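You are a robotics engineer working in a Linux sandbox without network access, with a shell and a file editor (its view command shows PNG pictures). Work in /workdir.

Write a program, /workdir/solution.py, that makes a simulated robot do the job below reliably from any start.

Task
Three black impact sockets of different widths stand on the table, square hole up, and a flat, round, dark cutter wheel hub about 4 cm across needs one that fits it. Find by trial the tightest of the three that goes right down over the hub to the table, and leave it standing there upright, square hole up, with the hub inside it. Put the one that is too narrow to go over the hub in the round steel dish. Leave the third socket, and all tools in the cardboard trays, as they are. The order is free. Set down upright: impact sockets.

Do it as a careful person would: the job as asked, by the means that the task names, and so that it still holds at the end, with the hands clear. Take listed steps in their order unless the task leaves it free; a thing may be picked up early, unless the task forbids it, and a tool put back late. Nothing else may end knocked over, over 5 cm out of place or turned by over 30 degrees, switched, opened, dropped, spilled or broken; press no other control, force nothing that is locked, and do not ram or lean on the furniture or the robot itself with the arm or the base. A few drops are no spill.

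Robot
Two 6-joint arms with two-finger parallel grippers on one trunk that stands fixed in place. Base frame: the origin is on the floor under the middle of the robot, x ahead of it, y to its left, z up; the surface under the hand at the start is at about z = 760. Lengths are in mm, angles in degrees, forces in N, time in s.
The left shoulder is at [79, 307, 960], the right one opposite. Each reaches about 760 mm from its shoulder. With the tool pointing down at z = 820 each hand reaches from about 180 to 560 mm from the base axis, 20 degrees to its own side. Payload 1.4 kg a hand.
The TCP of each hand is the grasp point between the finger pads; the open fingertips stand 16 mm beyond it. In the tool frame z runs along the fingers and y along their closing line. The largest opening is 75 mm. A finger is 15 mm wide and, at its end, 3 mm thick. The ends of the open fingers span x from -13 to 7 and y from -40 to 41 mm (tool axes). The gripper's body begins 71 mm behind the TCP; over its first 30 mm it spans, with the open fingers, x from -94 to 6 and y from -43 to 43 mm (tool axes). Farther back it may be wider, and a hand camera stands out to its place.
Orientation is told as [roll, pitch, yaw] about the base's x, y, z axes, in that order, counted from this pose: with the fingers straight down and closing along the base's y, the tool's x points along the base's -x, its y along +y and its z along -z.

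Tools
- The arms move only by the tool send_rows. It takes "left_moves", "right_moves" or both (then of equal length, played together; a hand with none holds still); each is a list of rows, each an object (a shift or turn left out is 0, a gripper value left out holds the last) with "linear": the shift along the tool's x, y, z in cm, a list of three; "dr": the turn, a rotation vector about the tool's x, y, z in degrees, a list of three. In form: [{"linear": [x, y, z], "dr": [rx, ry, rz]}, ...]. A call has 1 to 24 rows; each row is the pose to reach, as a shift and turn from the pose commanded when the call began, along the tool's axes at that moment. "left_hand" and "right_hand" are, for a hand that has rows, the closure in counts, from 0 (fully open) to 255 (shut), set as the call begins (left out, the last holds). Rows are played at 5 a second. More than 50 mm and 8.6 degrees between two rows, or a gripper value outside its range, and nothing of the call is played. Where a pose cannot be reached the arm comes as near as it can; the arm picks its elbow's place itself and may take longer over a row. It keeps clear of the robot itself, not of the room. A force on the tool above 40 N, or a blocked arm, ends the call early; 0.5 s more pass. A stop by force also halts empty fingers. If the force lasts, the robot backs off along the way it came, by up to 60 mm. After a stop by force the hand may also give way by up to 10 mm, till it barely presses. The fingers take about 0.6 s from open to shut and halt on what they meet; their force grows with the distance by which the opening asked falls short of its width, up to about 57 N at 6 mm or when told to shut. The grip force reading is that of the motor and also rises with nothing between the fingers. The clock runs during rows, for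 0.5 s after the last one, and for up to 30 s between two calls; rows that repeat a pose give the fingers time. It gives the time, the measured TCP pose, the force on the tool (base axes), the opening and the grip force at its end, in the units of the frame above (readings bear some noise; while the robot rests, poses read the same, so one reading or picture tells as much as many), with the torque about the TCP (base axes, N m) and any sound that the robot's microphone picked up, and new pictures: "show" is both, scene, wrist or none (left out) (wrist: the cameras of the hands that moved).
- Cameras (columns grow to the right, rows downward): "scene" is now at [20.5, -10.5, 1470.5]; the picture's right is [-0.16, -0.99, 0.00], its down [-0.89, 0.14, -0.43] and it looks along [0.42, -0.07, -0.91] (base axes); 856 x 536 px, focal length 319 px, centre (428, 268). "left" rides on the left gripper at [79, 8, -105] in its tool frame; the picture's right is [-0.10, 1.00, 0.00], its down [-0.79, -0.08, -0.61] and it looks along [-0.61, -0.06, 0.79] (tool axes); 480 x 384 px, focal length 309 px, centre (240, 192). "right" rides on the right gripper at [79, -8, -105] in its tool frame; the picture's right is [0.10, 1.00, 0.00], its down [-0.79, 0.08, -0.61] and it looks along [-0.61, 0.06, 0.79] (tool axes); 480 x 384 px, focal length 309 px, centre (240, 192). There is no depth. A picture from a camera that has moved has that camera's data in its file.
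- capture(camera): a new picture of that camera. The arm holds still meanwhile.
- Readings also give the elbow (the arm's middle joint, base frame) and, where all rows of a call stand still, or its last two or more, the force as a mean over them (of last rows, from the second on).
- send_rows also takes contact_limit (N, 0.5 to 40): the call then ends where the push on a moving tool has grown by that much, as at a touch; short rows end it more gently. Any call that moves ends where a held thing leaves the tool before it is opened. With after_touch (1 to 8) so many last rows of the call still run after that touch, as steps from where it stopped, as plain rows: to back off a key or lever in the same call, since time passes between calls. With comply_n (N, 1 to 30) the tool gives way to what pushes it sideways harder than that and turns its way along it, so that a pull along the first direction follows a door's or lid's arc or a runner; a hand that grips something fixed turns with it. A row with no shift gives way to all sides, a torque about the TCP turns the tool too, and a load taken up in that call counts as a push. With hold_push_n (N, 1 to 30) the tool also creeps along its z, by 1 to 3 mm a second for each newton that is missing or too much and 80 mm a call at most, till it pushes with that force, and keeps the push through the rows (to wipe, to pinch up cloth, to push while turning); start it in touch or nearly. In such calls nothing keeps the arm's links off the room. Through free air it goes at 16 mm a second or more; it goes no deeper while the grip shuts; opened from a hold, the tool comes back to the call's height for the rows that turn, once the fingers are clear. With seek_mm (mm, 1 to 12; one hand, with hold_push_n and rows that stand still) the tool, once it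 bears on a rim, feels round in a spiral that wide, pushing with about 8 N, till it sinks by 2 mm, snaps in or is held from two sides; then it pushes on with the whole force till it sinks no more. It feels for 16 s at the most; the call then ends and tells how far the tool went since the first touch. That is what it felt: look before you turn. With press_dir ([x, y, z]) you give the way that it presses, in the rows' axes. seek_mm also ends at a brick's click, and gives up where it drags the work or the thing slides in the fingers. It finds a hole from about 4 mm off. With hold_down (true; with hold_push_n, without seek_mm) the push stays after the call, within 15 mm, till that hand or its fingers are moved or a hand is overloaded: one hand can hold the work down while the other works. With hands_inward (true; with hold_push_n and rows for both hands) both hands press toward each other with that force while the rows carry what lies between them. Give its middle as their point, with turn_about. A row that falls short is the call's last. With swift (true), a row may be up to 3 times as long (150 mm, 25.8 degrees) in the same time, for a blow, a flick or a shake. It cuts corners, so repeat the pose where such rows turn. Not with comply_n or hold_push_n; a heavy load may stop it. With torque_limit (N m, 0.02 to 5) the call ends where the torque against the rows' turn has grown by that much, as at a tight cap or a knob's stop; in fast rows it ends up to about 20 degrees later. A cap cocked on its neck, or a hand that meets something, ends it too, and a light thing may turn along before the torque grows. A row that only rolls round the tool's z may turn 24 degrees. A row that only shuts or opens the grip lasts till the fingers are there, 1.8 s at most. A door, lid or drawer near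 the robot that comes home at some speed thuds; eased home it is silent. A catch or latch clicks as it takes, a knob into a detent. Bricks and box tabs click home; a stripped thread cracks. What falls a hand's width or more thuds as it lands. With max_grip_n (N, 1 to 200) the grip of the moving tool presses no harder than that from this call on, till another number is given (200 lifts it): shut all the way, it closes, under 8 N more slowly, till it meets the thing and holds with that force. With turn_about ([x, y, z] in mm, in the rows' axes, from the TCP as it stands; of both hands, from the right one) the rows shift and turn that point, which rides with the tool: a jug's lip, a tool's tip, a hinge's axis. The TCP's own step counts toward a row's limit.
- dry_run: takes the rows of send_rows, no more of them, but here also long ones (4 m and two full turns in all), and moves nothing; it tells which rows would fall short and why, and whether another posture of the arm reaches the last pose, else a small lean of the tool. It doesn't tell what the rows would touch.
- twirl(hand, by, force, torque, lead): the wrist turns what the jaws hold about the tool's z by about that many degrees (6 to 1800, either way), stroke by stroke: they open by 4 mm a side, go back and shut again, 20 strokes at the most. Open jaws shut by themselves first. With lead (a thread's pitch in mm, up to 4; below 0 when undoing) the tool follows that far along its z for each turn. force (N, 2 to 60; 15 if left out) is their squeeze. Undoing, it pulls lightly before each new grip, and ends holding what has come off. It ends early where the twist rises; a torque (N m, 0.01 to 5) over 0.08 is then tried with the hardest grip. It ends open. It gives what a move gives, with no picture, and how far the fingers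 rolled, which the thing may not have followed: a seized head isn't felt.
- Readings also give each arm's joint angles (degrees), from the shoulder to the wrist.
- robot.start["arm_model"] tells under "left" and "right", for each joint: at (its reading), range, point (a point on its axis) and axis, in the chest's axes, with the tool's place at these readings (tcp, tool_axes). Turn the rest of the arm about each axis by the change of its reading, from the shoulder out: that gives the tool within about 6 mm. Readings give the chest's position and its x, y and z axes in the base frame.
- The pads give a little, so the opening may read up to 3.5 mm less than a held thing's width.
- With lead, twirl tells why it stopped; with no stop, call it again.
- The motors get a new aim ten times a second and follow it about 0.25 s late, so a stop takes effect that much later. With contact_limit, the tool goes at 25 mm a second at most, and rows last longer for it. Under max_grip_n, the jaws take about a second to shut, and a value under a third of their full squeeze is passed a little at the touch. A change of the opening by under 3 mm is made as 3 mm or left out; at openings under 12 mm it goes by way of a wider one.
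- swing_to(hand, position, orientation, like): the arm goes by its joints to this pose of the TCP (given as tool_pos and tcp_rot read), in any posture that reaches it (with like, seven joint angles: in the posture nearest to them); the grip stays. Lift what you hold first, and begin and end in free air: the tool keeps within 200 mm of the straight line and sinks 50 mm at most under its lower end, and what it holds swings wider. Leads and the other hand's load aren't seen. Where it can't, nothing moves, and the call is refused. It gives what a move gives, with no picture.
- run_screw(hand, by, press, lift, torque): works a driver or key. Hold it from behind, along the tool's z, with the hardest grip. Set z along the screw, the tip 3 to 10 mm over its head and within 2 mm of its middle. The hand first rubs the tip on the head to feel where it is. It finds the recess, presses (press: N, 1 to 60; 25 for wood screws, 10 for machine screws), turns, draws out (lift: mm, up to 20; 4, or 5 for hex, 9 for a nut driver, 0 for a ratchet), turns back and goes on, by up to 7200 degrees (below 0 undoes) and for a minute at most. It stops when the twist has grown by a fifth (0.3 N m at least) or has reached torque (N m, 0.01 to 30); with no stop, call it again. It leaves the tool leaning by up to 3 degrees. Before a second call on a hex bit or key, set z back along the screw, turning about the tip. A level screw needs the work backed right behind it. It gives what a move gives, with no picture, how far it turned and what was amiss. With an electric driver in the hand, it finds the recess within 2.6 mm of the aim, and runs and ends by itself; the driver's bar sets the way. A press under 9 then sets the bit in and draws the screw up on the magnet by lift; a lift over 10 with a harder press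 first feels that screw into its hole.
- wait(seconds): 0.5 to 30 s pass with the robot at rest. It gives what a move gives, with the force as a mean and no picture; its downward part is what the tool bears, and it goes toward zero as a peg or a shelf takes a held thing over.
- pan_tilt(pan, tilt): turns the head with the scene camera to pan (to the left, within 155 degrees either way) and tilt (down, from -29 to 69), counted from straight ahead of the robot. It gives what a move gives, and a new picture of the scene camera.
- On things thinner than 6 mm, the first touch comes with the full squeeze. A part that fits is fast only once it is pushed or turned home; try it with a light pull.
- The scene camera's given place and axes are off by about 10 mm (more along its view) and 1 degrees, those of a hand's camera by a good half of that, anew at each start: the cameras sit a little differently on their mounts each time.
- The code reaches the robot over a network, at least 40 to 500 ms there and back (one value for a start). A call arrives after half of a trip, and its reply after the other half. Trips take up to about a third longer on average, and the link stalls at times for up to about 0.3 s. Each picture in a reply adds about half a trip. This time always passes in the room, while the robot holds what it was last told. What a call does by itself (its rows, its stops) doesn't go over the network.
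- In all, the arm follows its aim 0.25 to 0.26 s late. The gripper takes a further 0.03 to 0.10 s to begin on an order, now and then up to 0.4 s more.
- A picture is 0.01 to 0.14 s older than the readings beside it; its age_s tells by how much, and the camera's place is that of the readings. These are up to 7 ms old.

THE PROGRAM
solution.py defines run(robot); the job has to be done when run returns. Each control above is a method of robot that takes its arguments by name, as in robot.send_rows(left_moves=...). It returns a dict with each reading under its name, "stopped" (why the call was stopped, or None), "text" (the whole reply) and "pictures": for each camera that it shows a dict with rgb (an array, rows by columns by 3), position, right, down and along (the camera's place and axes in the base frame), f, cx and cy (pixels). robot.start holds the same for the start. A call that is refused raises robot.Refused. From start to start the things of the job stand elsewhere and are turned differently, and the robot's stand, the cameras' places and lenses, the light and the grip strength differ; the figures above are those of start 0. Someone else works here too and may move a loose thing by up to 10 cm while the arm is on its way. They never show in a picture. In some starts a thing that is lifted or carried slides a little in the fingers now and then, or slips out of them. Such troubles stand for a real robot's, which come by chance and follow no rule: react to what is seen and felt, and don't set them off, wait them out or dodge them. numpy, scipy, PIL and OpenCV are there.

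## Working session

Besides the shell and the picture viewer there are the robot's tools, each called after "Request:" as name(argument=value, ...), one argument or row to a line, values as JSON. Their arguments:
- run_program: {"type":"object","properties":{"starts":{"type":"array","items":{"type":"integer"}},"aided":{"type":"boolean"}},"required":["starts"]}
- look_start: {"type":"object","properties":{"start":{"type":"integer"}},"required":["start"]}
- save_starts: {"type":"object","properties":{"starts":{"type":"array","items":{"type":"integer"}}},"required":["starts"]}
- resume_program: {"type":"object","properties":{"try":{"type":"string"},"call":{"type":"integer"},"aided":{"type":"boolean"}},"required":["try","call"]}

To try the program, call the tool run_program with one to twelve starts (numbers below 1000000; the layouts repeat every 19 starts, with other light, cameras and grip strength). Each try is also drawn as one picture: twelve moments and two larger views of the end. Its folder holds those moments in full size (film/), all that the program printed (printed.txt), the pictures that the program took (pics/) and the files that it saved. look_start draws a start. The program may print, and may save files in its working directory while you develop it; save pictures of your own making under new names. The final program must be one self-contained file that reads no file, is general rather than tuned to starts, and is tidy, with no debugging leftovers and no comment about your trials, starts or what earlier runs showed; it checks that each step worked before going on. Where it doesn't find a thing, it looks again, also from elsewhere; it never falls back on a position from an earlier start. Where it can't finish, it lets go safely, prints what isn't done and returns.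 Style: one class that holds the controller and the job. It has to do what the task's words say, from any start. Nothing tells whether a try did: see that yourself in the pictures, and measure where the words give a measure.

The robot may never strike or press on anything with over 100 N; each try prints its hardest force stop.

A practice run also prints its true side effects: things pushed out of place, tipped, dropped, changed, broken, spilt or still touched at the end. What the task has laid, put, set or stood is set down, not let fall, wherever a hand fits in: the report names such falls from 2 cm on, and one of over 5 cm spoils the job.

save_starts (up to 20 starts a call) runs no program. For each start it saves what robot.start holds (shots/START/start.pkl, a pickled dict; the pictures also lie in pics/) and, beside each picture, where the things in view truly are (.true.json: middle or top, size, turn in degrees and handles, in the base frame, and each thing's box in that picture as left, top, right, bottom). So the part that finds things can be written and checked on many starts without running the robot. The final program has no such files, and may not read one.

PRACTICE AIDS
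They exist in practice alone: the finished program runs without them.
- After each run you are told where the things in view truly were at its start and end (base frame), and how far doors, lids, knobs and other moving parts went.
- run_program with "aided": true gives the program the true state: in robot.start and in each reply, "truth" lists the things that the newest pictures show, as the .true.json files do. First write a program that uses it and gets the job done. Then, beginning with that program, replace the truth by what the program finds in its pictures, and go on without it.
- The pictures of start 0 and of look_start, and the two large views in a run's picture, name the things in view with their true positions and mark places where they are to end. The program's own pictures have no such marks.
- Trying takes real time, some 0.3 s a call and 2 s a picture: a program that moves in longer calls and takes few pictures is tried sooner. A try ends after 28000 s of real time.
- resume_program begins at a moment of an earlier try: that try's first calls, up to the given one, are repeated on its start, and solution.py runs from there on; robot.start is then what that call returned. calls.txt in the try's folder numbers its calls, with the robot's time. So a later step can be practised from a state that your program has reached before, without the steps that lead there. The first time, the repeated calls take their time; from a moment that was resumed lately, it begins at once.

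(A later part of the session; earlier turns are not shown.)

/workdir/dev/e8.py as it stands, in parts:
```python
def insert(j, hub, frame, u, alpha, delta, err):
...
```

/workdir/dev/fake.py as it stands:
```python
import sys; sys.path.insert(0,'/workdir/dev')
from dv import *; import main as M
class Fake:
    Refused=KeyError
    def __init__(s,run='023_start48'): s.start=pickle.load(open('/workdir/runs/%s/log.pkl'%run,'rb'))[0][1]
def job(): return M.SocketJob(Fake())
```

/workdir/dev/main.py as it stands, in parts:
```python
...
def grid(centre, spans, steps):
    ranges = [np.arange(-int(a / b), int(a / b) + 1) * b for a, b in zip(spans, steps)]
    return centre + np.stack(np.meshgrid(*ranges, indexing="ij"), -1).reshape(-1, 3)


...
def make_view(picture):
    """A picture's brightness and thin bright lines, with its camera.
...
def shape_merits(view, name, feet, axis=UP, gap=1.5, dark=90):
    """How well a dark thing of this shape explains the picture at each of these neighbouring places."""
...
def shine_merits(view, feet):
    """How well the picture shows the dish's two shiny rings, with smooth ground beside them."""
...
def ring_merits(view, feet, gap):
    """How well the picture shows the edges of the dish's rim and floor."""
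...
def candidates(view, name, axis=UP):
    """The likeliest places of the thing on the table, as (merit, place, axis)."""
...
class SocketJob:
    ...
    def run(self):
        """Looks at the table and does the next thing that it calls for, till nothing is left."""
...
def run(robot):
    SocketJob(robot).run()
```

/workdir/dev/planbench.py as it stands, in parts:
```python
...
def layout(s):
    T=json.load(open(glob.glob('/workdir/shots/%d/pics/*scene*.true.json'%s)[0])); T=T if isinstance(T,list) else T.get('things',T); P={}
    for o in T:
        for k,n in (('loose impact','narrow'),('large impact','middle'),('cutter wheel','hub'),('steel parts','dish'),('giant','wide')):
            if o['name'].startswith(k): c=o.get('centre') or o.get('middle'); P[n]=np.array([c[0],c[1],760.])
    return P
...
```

View /tmp/m.png

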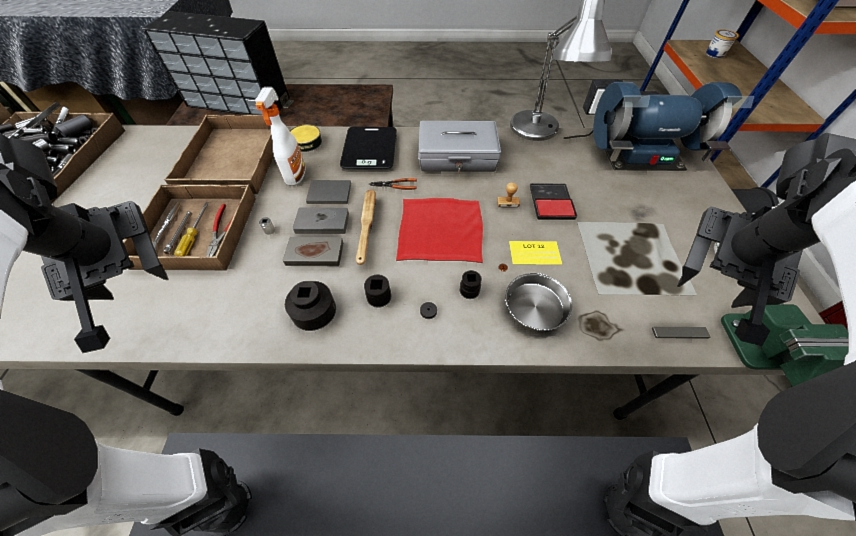

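```bash
cd /workdir; cat > /tmp/t4.py <<'EOF'
import sys; sys.path.insert(0,'/workdir/dev')
from fake import *; import json
def load(f):
    p=json.load(open(f+'.json')); p['rgb']=np.array(Image.open(f+'.png').convert('RGB')); return p
if __name__=='__main__':
  for f in ('014','020','021'):
    v=M.make_view(load('/workdir/runs/047_start208/pics/%s_scene'%f)); print(f)
    for n in ('dish','wide','middle','narrow','hub'):
        print(' ',n,[(round(float(m),2),p[:2].tolist()) for m,p,a in sorted(M.candidates(v,n),key=lambda o:-o[0])[:3]])
EOF
python /tmp/t4.py
```

```text
014
  dish [(0.63, [420.0, -240.0]), (0.33, [927.0, -596.0]), (0.33, [874.0, -24.0])]
  wide [(0.54, [427.0, 252.0]), (0.29, [947.0, -595.0]), (0.25, [945.0, -640.0])]
  middle [(0.57, [462.0, 112.0]), (0.42, [441.0, 245.0]), (0.33, [408.0, 266.0])]
  narrow [(0.87, [463.0, 112.0]), (0.73, [478.0, -97.0]), (0.44, [257.0, -438.0])]
  hub [(0.81, [422.0, -2.0]), (0.67, [477.0, 290.0]), (0.65, [488.0, -511.0])]
020
  dish [(0.62, [422.0, -240.0]), (0.33, [612.0, 550.0]), (0.27, [890.0, -100.0])]
  wide [(0.54, [429.0, 253.0]), (0.27, [945.0, 152.0]), (0.27, [952.0, -595.0])]
  middle [(0.57, [464.0, 112.0]), (0.45, [442.0, 245.0]), (0.37, [920.0, 127.0])]
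  narrow [(0.87, [464.0, 113.0]), (0.68, [480.0, -97.0]), (0.45, [266.0, 582.0])]
  hub [(0.78, [424.0, -1.0]), (0.68, [478.0, 287.0]), (0.62, [499.0, 115.0])]
021
  dish [(0.67, [426.0, -236.0]), (0.3, [890.0, -95.0]), (0.25, [765.0, 96.0])]
  wide [(0.55, [432.0, 253.0]), (0.3, [951.0, -593.0]), (0.23, [947.0, -639.0])]
  middle [(0.55, [464.0, 110.0]), (0.36, [448.0, 248.0]), (0.33, [923.0, 125.0])]
  narrow [(0.78, [467.0, 113.0]), (0.74, [483.0, -97.0]), (0.47, [261.0, -450.0])]
  hub [(0.79, [427.0, -2.0]), (0.72, [492.0, -510.0]), (0.63, [478.0, -96.0])]
```

Request:
save_starts(
  starts=[300,301,302,303,304,305,306,307,308,309,310,311,312,313,314,315,316,317,318,208],
)

```text
shots/300: start.pkl, pics/000_scene.true.json, pics/000_right.true.json, pics/000_left.true.json
shots/301: start.pkl, pics/000_scene.true.json, pics/000_right.true.json, pics/000_left.true.json
shots/302: start.pkl, pics/000_scene.true.json, pics/000_right.true.json, pics/000_left.true.json
shots/303: start.pkl, pics/000_scene.true.json, pics/000_right.true.json, pics/000_left.true.json
shots/304: start.pkl, pics/000_scene.true.json, pics/000_right.true.json, pics/000_left.true.json
shots/305: start.pkl, pics/000_scene.true.json, pics/000_right.true.json, pics/000_left.true.json
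shots/306: start.pkl, pics/000_scene.true.json, pics/000_right.true.json, pics/000_left.true.json
shots/307: start.pkl, pics/000_scene.true.json, pics/000_right.true.json, pics/000_left.true.json
shots/308: start.pkl, pics/000_scene.true.json, pics/000_right.true.json, pics/000_left.true.json
shots/309: start.pkl, pics/000_scene.true.json, pics/000_right.true.json, pics/000_left.true.json
shots/310: start.pkl, pics/000_scene.true.json, pics/000_right.true.json, pics/000_left.true.json
shots/311: start.pkl, pics/000_scene.true.json, pics/000_right.true.json, pics/000_left.true.json
shots/312: start.pkl, pics/000_scene.true.json, pics/000_right.true.json, pics/000_left.true.json
shots/313: start.pkl, pics/000_scene.true.json, pics/000_right.true.json, pics/000_left.true.json
shots/314: start.pkl, pics/000_scene.true.json, pics/000_right.true.json, pics/000_left.true.json
shots/315: start.pkl, pics/000_scene.true.json, pics/000_right.true.json, pics/000_left.true.json
shots/316: start.pkl, pics/000_scene.true.json, pics/000_right.true.json, pics/000_left.true.json
shots/317: start.pkl, pics/000_scene.true.json, pics/000_right.true.json, pics/000_left.true.json
shots/318: start.pkl, pics/000_scene.true.json, pics/000_right.true.json, pics/000_left.true.json
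shots/208: start.pkl, pics/000_scene.true.json, pics/000_right.true.json, pics/000_left.true.json
```

```bash
cd /workdir; cat > dev/depthbench.py <<'EOF'
import sys; sys.path.insert(0,'/workdir/dev'); sys.path.insert(0,'/tmp')
from fake import *; from multiprocessing import Pool; import os, json
cv2.setNumThreads(1)
def load(f):
    p=json.load(open(f+'.json')); p['rgb']=np.array(Image.open(f+'.png').convert('RGB')); return p
SH=np.arange(-80,81,10)
def one(run):
    s=int(run.split('start')[-1]); from planbench import layout
    fs=sorted(glob.glob(run+'/pics/*scene.json'))
    fs=[f for f in fs if abs(json.load(open(f))['along'][2]+.819)<.01 and not os.path.basename(f).startswith('000')]
    if not fs: return None
    p=load(fs[0][:-5]); v=M.make_view(p); T=layout(s%19); out={}
    for n in ('wide','dish','middle','narrow','hub'):
        rows=[]
        for sh in SH:
            w=dict(v,eye=v['eye']+sh*v['axes'][2])
            cell=M.grid(T[n],(64,44,0),(4,4,1))
            m=M.shine_merits(w,cell) if n=='dish' else M.shape_merits(w,n,cell)
            near=M.grid(cell[m.argmax()],(4,4,0),(1,1,1))
            f=M.shine_merits(w,near)+M.ring_merits(w,near,1.0) if n=='dish' else M.shape_merits(w,n,near,M.UP,1.0)
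            rows.append(np.r_[f.max(),(near[f.argmax()]-T[n])[:2]])
        out[n]=np.array(rows)
    return s,out
if __name__=='__main__':
    runs={}
    for r in sorted(glob.glob('/workdir/runs/0[2-9]*_start*')):
        if os.path.exists(r+'/pics/000_scene.json') and r.split('/')[-1][:3] not in ('035','038','040','041','045','046','032','033'): runs[int(r.split('start')[-1])]=r
    R=[r for r in Pool(2).map(one,list(runs.values()),1) if r]; pickle.dump(R,open('/tmp/depth.pkl','wb')); print(len(R))
EOF
export OMP_NUM_THREADS=1; time python dev/depthbench.py; cat > /tmp/t5.py <<'EOF'
import pickle,numpy as np
np.set_printoptions(suppress=True,precision=2,linewidth=200)
R=pickle.load(open('/tmp/depth.pkl','rb')); SH=np.arange(-80,81,10); rows=[]
for s,o in R:
    sc=(o['wide'][:,2]-o['dish'][:,2]); true=np.interp(0,-np.polyval(np.polyfit(SH,sc,1),SH),SH)
    rows.append([s,true]+[SH[o[n][:,0].argmax()] for n in o]+[SH[(o['wide'][:,0]+o['dish'][:,0]).argmax()],SH[sum(o[n][:,0] for n in o).argmax()]]+[o[n][8,0] for n in o])
A=np.array(rows); print('true sd',A[:,1].std(),A[:,1].mean(),np.sort(A[:,1]).round())
print('est-true mean',(A[:,2:9]-A[:,1:2]).mean(0),'sd',(A[:,2:9]-A[:,1:2]).std(0))
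print(A[np.argsort(A[:,1])][[0,1,2,3,-4,-3,-2,-1]])
EOF
python /tmp/t5.py
```

```text
58
true sd 12.03687930608317 -0.04870216034324107 [-44. -22. -18. -18. -18. -17. -16. -15. -14. -12. -11.  -9.  -9.  -9.  -8.  -8.  -6.  -6.  -4.  -4.  -3.  -2.  -1.  -0.   0.   1.   1.   1.   1.   2.   2.   2.   2.   3.   3.   3.   4.   4.   6.
   7.   7.   7.   8.   8.   9.   9.   9.  11.  12.  13.  14.  14.  15.  15.  17.  17.  18.  23.]
est-true mean [ -4.43  -7.88 -58.57 -74.09 -10.3   -6.16  -6.5 ] sd [ 6.08 11.5  12.67 10.83 18.02  6.8   7.3 ]
[[208.   -43.88 -60.   -60.   -80.   -80.   -70.   -60.   -60.     0.54   0.63   0.57   0.73   0.81]
 [ 49.   -21.86 -30.   -50.   -80.   -80.   -20.   -40.   -40.     0.95   0.75   0.92   0.98   0.95]
 [ 21.   -18.25 -30.   -30.   -80.   -80.   -40.   -30.   -30.     0.83   0.83   0.8    0.95   0.94]
 [ 15.   -18.   -30.   -40.   -80.   -80.   -70.   -40.   -40.     0.89   0.81   0.87   0.97   0.94]
 [ 74.    16.75   0.    40.   -50.   -60.   -10.    10.     0.     0.97   0.82   1.     1.     0.95]
 [  3.    17.01  20.     0.   -30.   -60.    20.    10.    10.     0.92   0.83   1.     1.     0.94]
 [ 68.    17.92   0.    20.   -50.   -80.     0.     0.     0.     0.98   0.88   1.     1.     0.95]
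 [ 75.    23.01  20.    20.   -30.   -40.     0.    20.    20.     0.92   0.9    1.     1.     0.93]]
real	0m16.924s
user	0m32.448s
sys	0m0.255s
```

```bash
cd /workdir; cmp dev/main.py solution.py && echo same; sed -n 1,400p dev/main.py
```

```text
same
"""Tries impact sockets on a cutter wheel hub, from the narrowest up.

The one that stays on top of the hub goes into the steel dish; the next one is
left standing over the hub. Lengths are in mm, angles in degrees, forces in N.
"""
import cv2
import numpy as np
from scipy.spatial.transform import Rotation as Rot

UP = np.array([0.0, 0.0, 1.0])
TABLE = 760.0

# The parts, as (radius, height) from the foot up.
PROFILES = {
    "narrow": [(23.5, 0), (24.75, 1.2), (24.75, 28.6), (22.65, 31.3), (22.65, 54.3), (20.7, 56)],
    "middle": [(29.0, 0), (30, 1.1), (30, 25.8), (29.1, 31.2), (29.1, 54.2), (27.3, 56)],
    "wide": [(51, 0), (52, 1), (52, 48), (27, 58), (27, 82), (25, 84)],
    "hub": [(18.6, 0), (19.5, 1.2), (19.5, 2.7), (17.6, 7.2), (19.5, 11.8), (19.5, 13.1), (18.4, 14.5)],
}
RADIUS = {"narrow": 25.0, "middle": 30.0, "wide": 52.0, "hub": 20.0, "dish": 76.0}
HUB_HEIGHT, SOCKET_HEIGHT = 14.0, 56.0
LYING_TILT = 93.0
DISH_RIM, DISH_FLOOR = (73.0, 41.0), (62.5, 13.5)
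WEIGHT = {"narrow": 5.5, "middle": 8.4}
GRIP_HEIGHT = {"narrow": 38.0, "middle": 34.0}
PITCHES, BEST_PITCH, FLATTEST_WORK = (26, 32, 38, 44, 48, 52, 55, 58, 61, 64, 67), 44, 55

# The robot. Points are in the tool frame.
SIDES = {"left": 1, "right": -1}
JOINTS = [0, 1, 3, 4, 5, 6]
STIFFNESS = np.array([80.0, 80, 80, 12, 12, 12])  # N m / rad
FRICTION = np.array([0.1, 0, 0.5, 0.35, 0.05, 0.05])  # as the joints' lag
REACH_FRICTION = np.array([0, 1.65, 0, 0, 0, 0])  # the lag that each metre of reach adds
EASY_ELBOW, STRAIGHTEST_ELBOW = 48.0, 32.0  # between these the readings grow loose and slow
NEAREST_REACH = 295.0
FINGERS_DOWN = np.diag([-1.0, 1.0, -1.0])
PAD_MIDDLE = np.array([0.0, 0.0, -2.0])
FINGER_OUTLINE = np.array([(5.1, 44.2, -8), (4.9, 40.1, 16), (4.9, 37.4, 16), (-6.9, 37.5, 16), (-27.4, 37.5, -10)])
HAND_BALLS = np.array([(x, s * y, z, r) for s in (1, -1) for x, y, z, r in [
    (2, 39, 13, 3), (-6, 39, 13, 3), (1, 41, -6, 5), (-18, 41, -6, 5), (-3, 46, -30, 9),
    (-8, 54, -60, 14), (-8, 25, -75, 14), (45, 0, -115, 20), (85, 8, -113, 32), (-50, 0, -105, 46)]], float)

ROUNDS = 30
LOW_CARRY = 14
APPROACH = [(75, 48), (40, 25), (12, 8), (0, 0)]  # (back, up) from the grip
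# The socket comes down short of the hub, near rim low, and hooks it: (ahead, height over the hub, lean).
HOVER_AHEAD, HOVER_LEAN = -4.0, 7.0
HOOK = [(-4, 0, 7), (-1, -1, 7), (3, -2, 7), (1.5, -7, 3.5), (0, -12, 0)]
SURVEYS = [(0, 55, 440), (20, 50, 520), (-20, 50, 520)]  # pan, tilt, y of the parked hands


def unit(vectors):
    return vectors / np.maximum(np.linalg.norm(vectors, axis=-1, keepdims=True), 1e-9)


def flat(vector):
    return vector * [1, 1, 0]


def span(vector):
    """Horizontal length."""
    return float(np.hypot(vector[0], vector[1]))


def tilt_of(axis):
    return float(np.degrees(np.arccos(np.clip(axis[2], -1, 1))))


def righting(axis):
    """The smallest rotation that sets this axis upright."""
    return Rot.from_rotvec(unit(np.cross(axis, UP) + [1e-7, 0, 0]) * np.radians(tilt_of(axis))).as_matrix()


def resting(name, axis):
    """The way from a thing's place on the table, below its middle, to its foot."""
    half = PROFILES[name][-1][1] / 2
    return (half * abs(axis[2]) + RADIUS[name] * span(axis)) * UP - half * axis


def tool_frame(heading, pitch):
    """The tool's axes, with the fingers raised by pitch from straight down toward heading."""
    return Rot.from_euler("yz", [-pitch, heading], degrees=True).as_matrix() @ FINGERS_DOWN


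def heading_of(frame):
    return float(np.degrees(np.arctan2(-frame[0, 1], frame[1, 1])))


def pitch_of(frame):
    return 180 - tilt_of(frame[:, 2])


def crosswise(frame, axis):
    """Whether the fingers close on the two ends of a socket with this axis."""
    return abs(frame[:, 1] @ axis) > 0.8


def awkwardness(frame, axis):
    """The cost of this hold on a lying socket: only a flat hand that comes from its top can turn it upright."""
    askew = abs(frame[:, 1] @ axis)
    if span(axis) < 0.7:
        return 0.0
    if crosswise(frame, axis):
        return 220 + 4000 * (1 - askew) if askew > 0.98 else np.inf
    detour = 300 if axis @ frame[:, 2] > 0 else 150 * (pitch_of(frame) < 44)
    return detour + 400 * askew ** 2 if askew < 0.55 else np.inf


def strain(angles):
    """By how much the elbow is straighter than is easy."""
    return max(0.0, EASY_ELBOW - angles[2])


def between(start, end, parts):
    """Poses at these parts of the straight way from one (position, frame) to another."""
    turn = Rot.from_matrix(end[1] @ start[1].T).as_rotvec()
    return [(start[0] + part * (end[0] - start[0]), Rot.from_rotvec(part * turn).as_matrix() @ start[1])
            for part in parts]


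def grid(centre, spans, steps):
    ranges = [np.arange(-int(a / b), int(a / b) + 1) * b for a, b in zip(spans, steps)]
    return centre + np.stack(np.meshgrid(*ranges, indexing="ij"), -1).reshape(-1, 3)


def circle(radius, phi):
    return radius * np.column_stack([np.cos(phi), np.sin(phi), 0 * phi])


def cone(tilt, count):
    """Axes that are tilted by so much, to all sides."""
    phi = np.linspace(0, 2 * np.pi, count, endpoint=False)
    return list(circle(np.sin(np.radians(tilt)), phi) + np.cos(np.radians(tilt)) * UP)


def surface(profile):
    """Points about 1 mm apart on the solid of revolution with this profile."""
    corners = np.array(profile, float)
    rings = [np.linspace(a, b, int(np.linalg.norm(b - a)) + 1, endpoint=False) for a, b in zip(corners, corners[1:])]
    radius, height = np.vstack(rings + [corners[-1:]]).T
    phi = np.linspace(0, 2 * np.pi, 180, endpoint=False)[:, None]
    return np.stack([radius * np.cos(phi), radius * np.sin(phi), height + 0 * phi], -1).reshape(-1, 3)


SURFACES = {name: surface(profile) for name, profile in PROFILES.items()}
FALLEN = cone(17, 6) + cone(LYING_TILT, 16) + [-UP]
# What the scene camera looks for, in turn: (thing, least merit, axes). From afar a socket's ends look alike.
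SEARCHES = [("dish", 0.48, [UP]), ("wide", 0.65, [UP]), ("middle", 0.72, [UP]), ("narrow", 0.8, [UP]),
            ("middle", 0.65, FALLEN[:14] + [-UP]), ("narrow", 0.65, FALLEN[:14] + [-UP]), ("hub", 0.82, [UP])]


def make_view(picture):
    """A picture's brightness and thin bright lines, with its camera.
    "beside" may be set to the ways from the thing that is sought to the things round it."""
    rgb = np.asarray(picture["rgb"], np.float32)
    grey = cv2.GaussianBlur(0.5 * (rgb.max(2) + rgb.mean(2)), (0, 0), 0.6)
    ridges = np.clip(cv2.morphologyEx(grey, cv2.MORPH_TOPHAT, np.ones((5, 5))) / 20, 0, 1)
    return {"grey": grey, "shine": cv2.GaussianBlur(ridges, (0, 0), 0.9), "beside": {},
            "eye": np.array(picture["position"], float),
            "axes": Rot.from_matrix([picture["right"], picture["down"], picture["along"]]).as_matrix(),
            "f": picture["f"], "centre": np.array([picture["cx"], picture["cy"]]) - 0.5}


def project(view, points):
    local = (points - view["eye"]) @ view["axes"].T
    return view["f"] * local[..., :2] / np.maximum(local[..., 2:], 1.0) + view["centre"]


def sample(view, pixels, layer="grey"):
    """Values at a table of pixels; NaN outside the picture and where it is hidden."""
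    return np.vstack([cv2.remap(view[layer], part.astype(np.float32), None, cv2.INTER_LINEAR, borderValue=np.nan)
                      for part in np.array_split(pixels, len(pixels) // 30000 + 1)])


def hide(view, polygon):
    """The view with this polygon blanked out."""
    mask = cv2.fillPoly(np.zeros(view["grey"].shape, np.uint8), [np.round(polygon).astype(np.int32)], 1)
    return dict(view, grey=np.where(mask > 0, np.float32(np.nan), view["grey"]))


def behind_wall(eye, points, dish):
    """Which of these points the wall of the dish hides."""
    x, y, height = (np.linspace(points, eye, 120) - dish).T
    wall = np.interp(height, (DISH_FLOOR[1], DISH_RIM[1]), (DISH_FLOOR[0] + 2, DISH_RIM[0]))
    return ((np.abs(np.hypot(x, y) - wall) < 6) & (height < DISH_RIM[1] + 4)).any(1)


def outline(view, name, foot, axis=UP, count=120):
    """The thing's points on its open outline (counted from its foot), their pixels and outward normals."""
    points = SURFACES[name] @ righting(axis)
    pixels = project(view, foot + points)
    offset = pixels - project(view, foot + axis * PROFILES[name][-1][1] / 2)
    sector = (np.arctan2(offset[:, 1], offset[:, 0]) / (2 * np.pi) % 1 * count).astype(int)
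    order = np.lexsort((-np.hypot(*offset.T), sector))
    keep = order[np.unique(sector[order], return_index=True)[1]]
    along = np.roll(pixels[keep], -1, 0) - np.roll(pixels[keep], 1, 0)
    if "dish" in view["beside"]:
        hidden = behind_wall(view["eye"], foot + points[keep], foot - resting(name, axis) + view["beside"]["dish"])
        keep, along = keep[~hidden | hidden.all()], along[~hidden | hidden.all()]
    return points[keep], pixels[keep], unit(along[:, ::-1] * [1, -1])


def edge_merits(view, pixels, normals, gap):
    outer, inner = sample(view, pixels + gap * normals), sample(view, pixels - gap * normals)
    return np.clip(2.5 * (outer - inner) / (outer + inner + 20), -0.3, 1)


def shape_merits(view, name, feet, axis=UP, gap=1.5, dark=90):
    """How well a dark thing of this shape explains the picture at each of these neighbouring places."""
    points, _, normals = outline(view, name, feet.mean(0), axis, 48)
    pixels = project(view, feet[:, None] + points)
    middle = pixels.mean(1, keepdims=True)
    body = np.fmax(sample(view, 0.75 * pixels + 0.25 * middle), sample(view, 0.35 * pixels + 0.65 * middle))
    merits = edge_merits(view, pixels, normals, gap) - np.nan_to_num(np.clip((body - dark) / 60, 0, 1))
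    return np.nansum(merits, 1) / np.maximum(np.isfinite(merits).sum(1), 0.7 * len(points))


def shine_merits(view, feet):
    """How well the picture shows the dish's two shiny rings, with smooth ground beside them."""
    away = np.arctan2(*(feet.mean(0) - view["eye"])[1::-1])

    def shine(radius, height, arc=np.pi, count=48):
        ring = circle(radius, away + np.linspace(-arc, arc, count, endpoint=False)) + height * UP
        return np.nan_to_num(sample(view, project(view, feet[:, None] + ring), "shine")).mean(1)

    rings = 0.65 * shine(*DISH_RIM) + 0.35 * shine(*DISH_FLOOR, 1.2, 20)
    ground = 0.6 * shine(DISH_RIM[0] + 14, DISH_RIM[1]) + 0.4 * shine(DISH_FLOOR[0] - 14, DISH_FLOOR[1], 1.2, 20)
    return rings - ground


def ring_merits(view, feet, gap):
    """How well the picture shows the edges of the dish's rim and floor."""
    phi, merits = np.linspace(0, 2 * np.pi, 60, endpoint=False), []
    for radius, height in ((DISH_RIM[0] + 1.5, DISH_RIM[1]), (DISH_RIM[0] - 1.5, DISH_RIM[1]), DISH_FLOOR):
        pixels = project(view, feet[:, None] + circle(radius, phi) + height * UP)
        along = gap * unit(np.roll(pixels, 1, 1) - np.roll(pixels, -1, 1))
        across, lengthwise = [np.clip(np.abs(sample(view, pixels + way) - sample(view, pixels - way)) / 25, 0, 1)
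                              for way in (along[..., ::-1] * [1, -1], along)]
        merits.append(np.nansum(across - lengthwise, 1) / np.maximum(np.isfinite(across - lengthwise).sum(1), 15))
    return np.mean(merits, 0)


def peaks(feet, merits, count, apart):
    """The best places that lie at least so far apart."""
    merits, found = merits.copy(), []
    while len(found) < count and merits.max() > -np.inf:
        found.append(feet[merits.argmax()])
        merits[np.linalg.norm(feet - found[-1], axis=1) < apart] = -np.inf
    return found


def candidates(view, name, axis=UP):
    """The likeliest places of the thing on the table, as (merit, place, axis)."""
    def merits(places, gap):
        if name == "dish":
            return shine_merits(view, places)
        return shape_merits(view, name, places + resting(name, axis), axis, gap)

    blocks = grid(np.array([600, 0, TABLE]), (300, 600, 0), (100, 100, 1))
    cells = [grid(block, (48, 48, 0), (4, 4, 1)) for block in blocks]
    found = []
    for place in peaks(np.vstack(cells), np.concatenate([merits(cell, 1.5) for cell in cells]), 6, 40):
        near = grid(place, (4, 4, 0), (1, 1, 1))
        fine = merits(near, 1.0) + (ring_merits(view, near, 1.0) if name == "dish" else 0)
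        found.append((fine.max(), near[fine.argmax()], axis))
    return found


def find_edges(view, pixels, normals, reach, lit=False):
    """For each pixel: the way along its normal to a dark-to-light edge, its contrast, and whether it is in view.
    Where the thing may be lit, an edge that starts from black has less of a lead."""
    steps = np.arange(-reach - 2, reach + 2.1, 0.5)
    tangents = normals[:, ::-1] * [1, -1]
    line = pixels[:, None] + steps[:, None] * normals[:, None]
    values = np.mean([sample(view, line + k * tangents[:, None]) for k in (-1, 0, 1)], 0)
    seen = np.isfinite(values).all(1)
    values = np.nan_to_num(values)
    slope = values[:, 4:] - values[:, :-4]
    before, here, after, steps = slope[:, 1:-3], slope[:, 2:-2], slope[:, 3:-1], steps[4:-4]
    scale = np.where(np.reshape(lit, (-1, 1)), 12000 / (values[:, 8:] + 1), values[:, :-8] + 25)
    contrast = np.where((here >= before) & (here > after), here / scale, 0)
    best = np.arange(len(pixels)), (contrast * np.exp(-0.5 * (steps / reach) ** 2)).argmax(1)
    curve = np.minimum(before[best] - 2 * here[best] + after[best], -1e-6)
    shift = steps[best[1]] + 0.25 * np.clip((before[best] - after[best]) / curve, -1, 1)
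    return shift, np.maximum(contrast[best], 0), seen


def shaded(view, place, pixels, low):
    """Which of these pixels round the thing at place are dark from its shadow, if low, or from a thing beside it."""
    bare = dict(view, beside={})
    for name, way in view["beside"].items():
        if name in PROFILES and (place + way - view["eye"]) @ view["axes"][2] > RADIUS[name] + 30:
            bare = hide(bare, outline(bare, name, place + way, count=40)[1])
    return (sample(view, pixels[None])[0] < 70) & (low | np.isnan(sample(bare, pixels[None])[0]))


def fit(view, name, foot, axis=UP, lean=4.0, rise=30.0, gripped=False, reaches=(9, 6, 4, 3, 2, 2)):
    """Fits the thing's foot and axis to its outline; lean and rise are how far axis and height may be off.
    A lit top has misleading edges: it counts only where the sides or the foot are hidden."""
    first_foot, first_axis = foot, axis
    stiffness = 1 / np.array([30.0, 30.0, rise, np.radians(lean), np.radians(lean)]) ** 2
    for reach in reaches:
        points, pixels, normals = outline(view, name, foot, axis)
        heights, top = points @ axis, PROFILES[name][-1][1]
        above = heights if axis[2] > 0 else top - heights
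        lit = (above > 0.92 * top) & (abs(axis[2]) > 0.8 and not gripped)
        shift, contrast, seen = find_edges(view, pixels, normals, reach, lit & (name != "hub"))
        if gripped:
            seen &= (heights < 24) | (heights > 53)
        elif np.sum(seen & (above < 5)) > 10:
            seen &= ~lit
        sides = righting(axis)[:2]
        moves = [0.1 * way for way in np.eye(3)]
        moves += [0.002 * (np.outer(heights, way) - np.outer(points @ way, axis)) for way in sides]
        slopes = np.column_stack([((project(view, foot + points + move) - pixels) * normals).sum(1) for move in moves])
        slopes /= [0.1, 0.1, 0.1, 0.002, 0.002]
        drift, step = np.r_[foot - first_foot, sides @ (axis - first_axis)], np.zeros(5)
        for width in np.geomspace(reach, 0.5, 6):
            weight = 4 * seen * np.minimum(2 * contrast, 1) ** 2 / (1 + ((shift - slopes @ step) / width) ** 2) ** 2
            normal = slopes.T @ (weight[:, None] * slopes) + np.diag(stiffness)
            step = np.linalg.solve(normal, slopes.T @ (weight * shift) - stiffness * drift)
        foot, axis = foot + step[:3], unit(axis + step[3:] @ sides)
    misses = np.where(contrast > 0.15, np.abs(shift - slopes @ step), np.inf)
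    low = (points[:, 2] < top / 2 * axis[2] - 5) & (span(axis) > 0.7)
    seen &= (misses < 0.9) | ~shaded(view, foot - resting(name, axis), pixels + 2 * normals, low)
    misses, count = misses[seen], max(seen.sum(), 1)
    return {"foot": foot, "axis": axis, "outline": pixels, "agreed": np.sum(misses < 0.9),
            "support": np.sum(misses < 0.9) / count, "match": np.exp(-(misses / 0.5) ** 2).sum() / count,
            "spread": float(np.sqrt(np.trace(np.linalg.inv(normal)[:3, :3])))}


def credible(found):
    return found["support"] > 0.62 and found["agreed"] >= 18


def locate(view, name, foot, spans, axis=UP, **options):
    """The best fit of the thing within so far of foot, or None where the picture does not bear it out."""
    cells = [grid(cell, (12, 12, spans[2]), (4, 4, 2.5))
             for cell in grid(foot, (spans[0], spans[1], 0), (28, 28, 1))]
    merits = np.concatenate([shape_merits(view, name, cell, axis, 3.0, 170) for cell in cells])
    fits = [fit(view, name, start, axis, **options) for start in peaks(np.vstack(cells), merits, 5, 7)]
    best = max(fits, key=lambda found: found["agreed"] * found["support"] ** 2)
    return best if credible(best) else None


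def mount_error(view):
    """The shift of the fingertips from where this view (in the tool frame) expects them, or None."""
    edges = list(zip(FINGER_OUTLINE, FINGER_OUTLINE[1:], (10, 2, 4, 6)))
    points = np.vstack([np.linspace(a, b, count + 2)[1:-1] for a, b, count in edges])
    ahead = np.vstack([np.tile(0.01 * (b - a), (count, 1)) for a, b, count in edges])
    points, ahead = np.vstack([points, points * [1, -1, 1]]), np.vstack([ahead, ahead * [-1, 1, -1]])
    normals = unit(project(view, points + ahead) - project(view, points))[:, ::-1] * [-1, 1]
    shift = np.zeros(3)
    for spans, steps, gap in (((14, 14, 32), (1, 1, 2), 2.5), ((1.5, 1.5, 3), (0.25, 0.25, 0.5), 1.0)):
        shifts = shift + grid(np.zeros(3), spans, steps) @ view["axes"]
        merits = np.nan_to_num(edge_merits(view, project(view, shifts[:, None] + points), normals, gap)).mean(1)
        shift = shifts[merits.argmax()]
    return shift if merits.max() > 0.3 else None


class SocketJob:
    """The controller of the two soft arms, and the job. A step that fails raises RuntimeError."""

    def __init__(self, robot):
        self.robot = robot
        self.last = robot.start
        self.arms = {side: self.model_arm(side) for side in SIDES}
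        self.scene = None
        self.places = {}
        self.hub_home = None
        self.approaches = []  # (side, place, heading) of each try to pick a socket up
        self.side = None
        self.held = None
        self.too_narrow = False
        self.dished = False
        self.seated = False

    # Kinematics

    def model_arm(self, side):
        start = self.robot.start
        model, chest = start["arm_model"][side], np.array(start["chest position"])
        angles = np.array(model["at"])[JOINTS]
        limits = np.array(model["range"], float)[JOINTS] + [3, -3]
        limits[2, 0] = STRAIGHTEST_ELBOW
        position, frame = self.reading(side)
        view = make_view(start["pictures"][side])
        return {"at": angles, "limits": limits, "points": np.array(model["point"])[JOINTS] + chest,
                "axes": unit(np.array(model["axis"])[JOINTS]), "tcp": np.array(model["tcp"]) + chest,
                "frame": Rot.from_matrix(np.array(model["tool_axes"]).T).as_matrix(),
                "bend": np.eye(3), "levelled": False,  # from the tool's frame as read to its frame as seen
                "bias": np.zeros(3),  # from where the scene camera sees a thing to where this arm finds it
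                "goal": angles, "trim": np.zeros(6), "way": np.zeros(6), "load": 0.0, "parked": None,
                "eye": frame.T @ (view["eye"] - position), "optics": view["axes"] @ frame,
                "eye_shift": np.zeros(3), "backdrop": view["grey"]}

    def reading(self, side):
        turn = Rot.from_euler("xyz", self.last[side + "_tcp_rot"], degrees=True).as_matrix()
        return np.array(self.last[side + "_tool_pos"], float), turn @ FINGERS_DOWN
```

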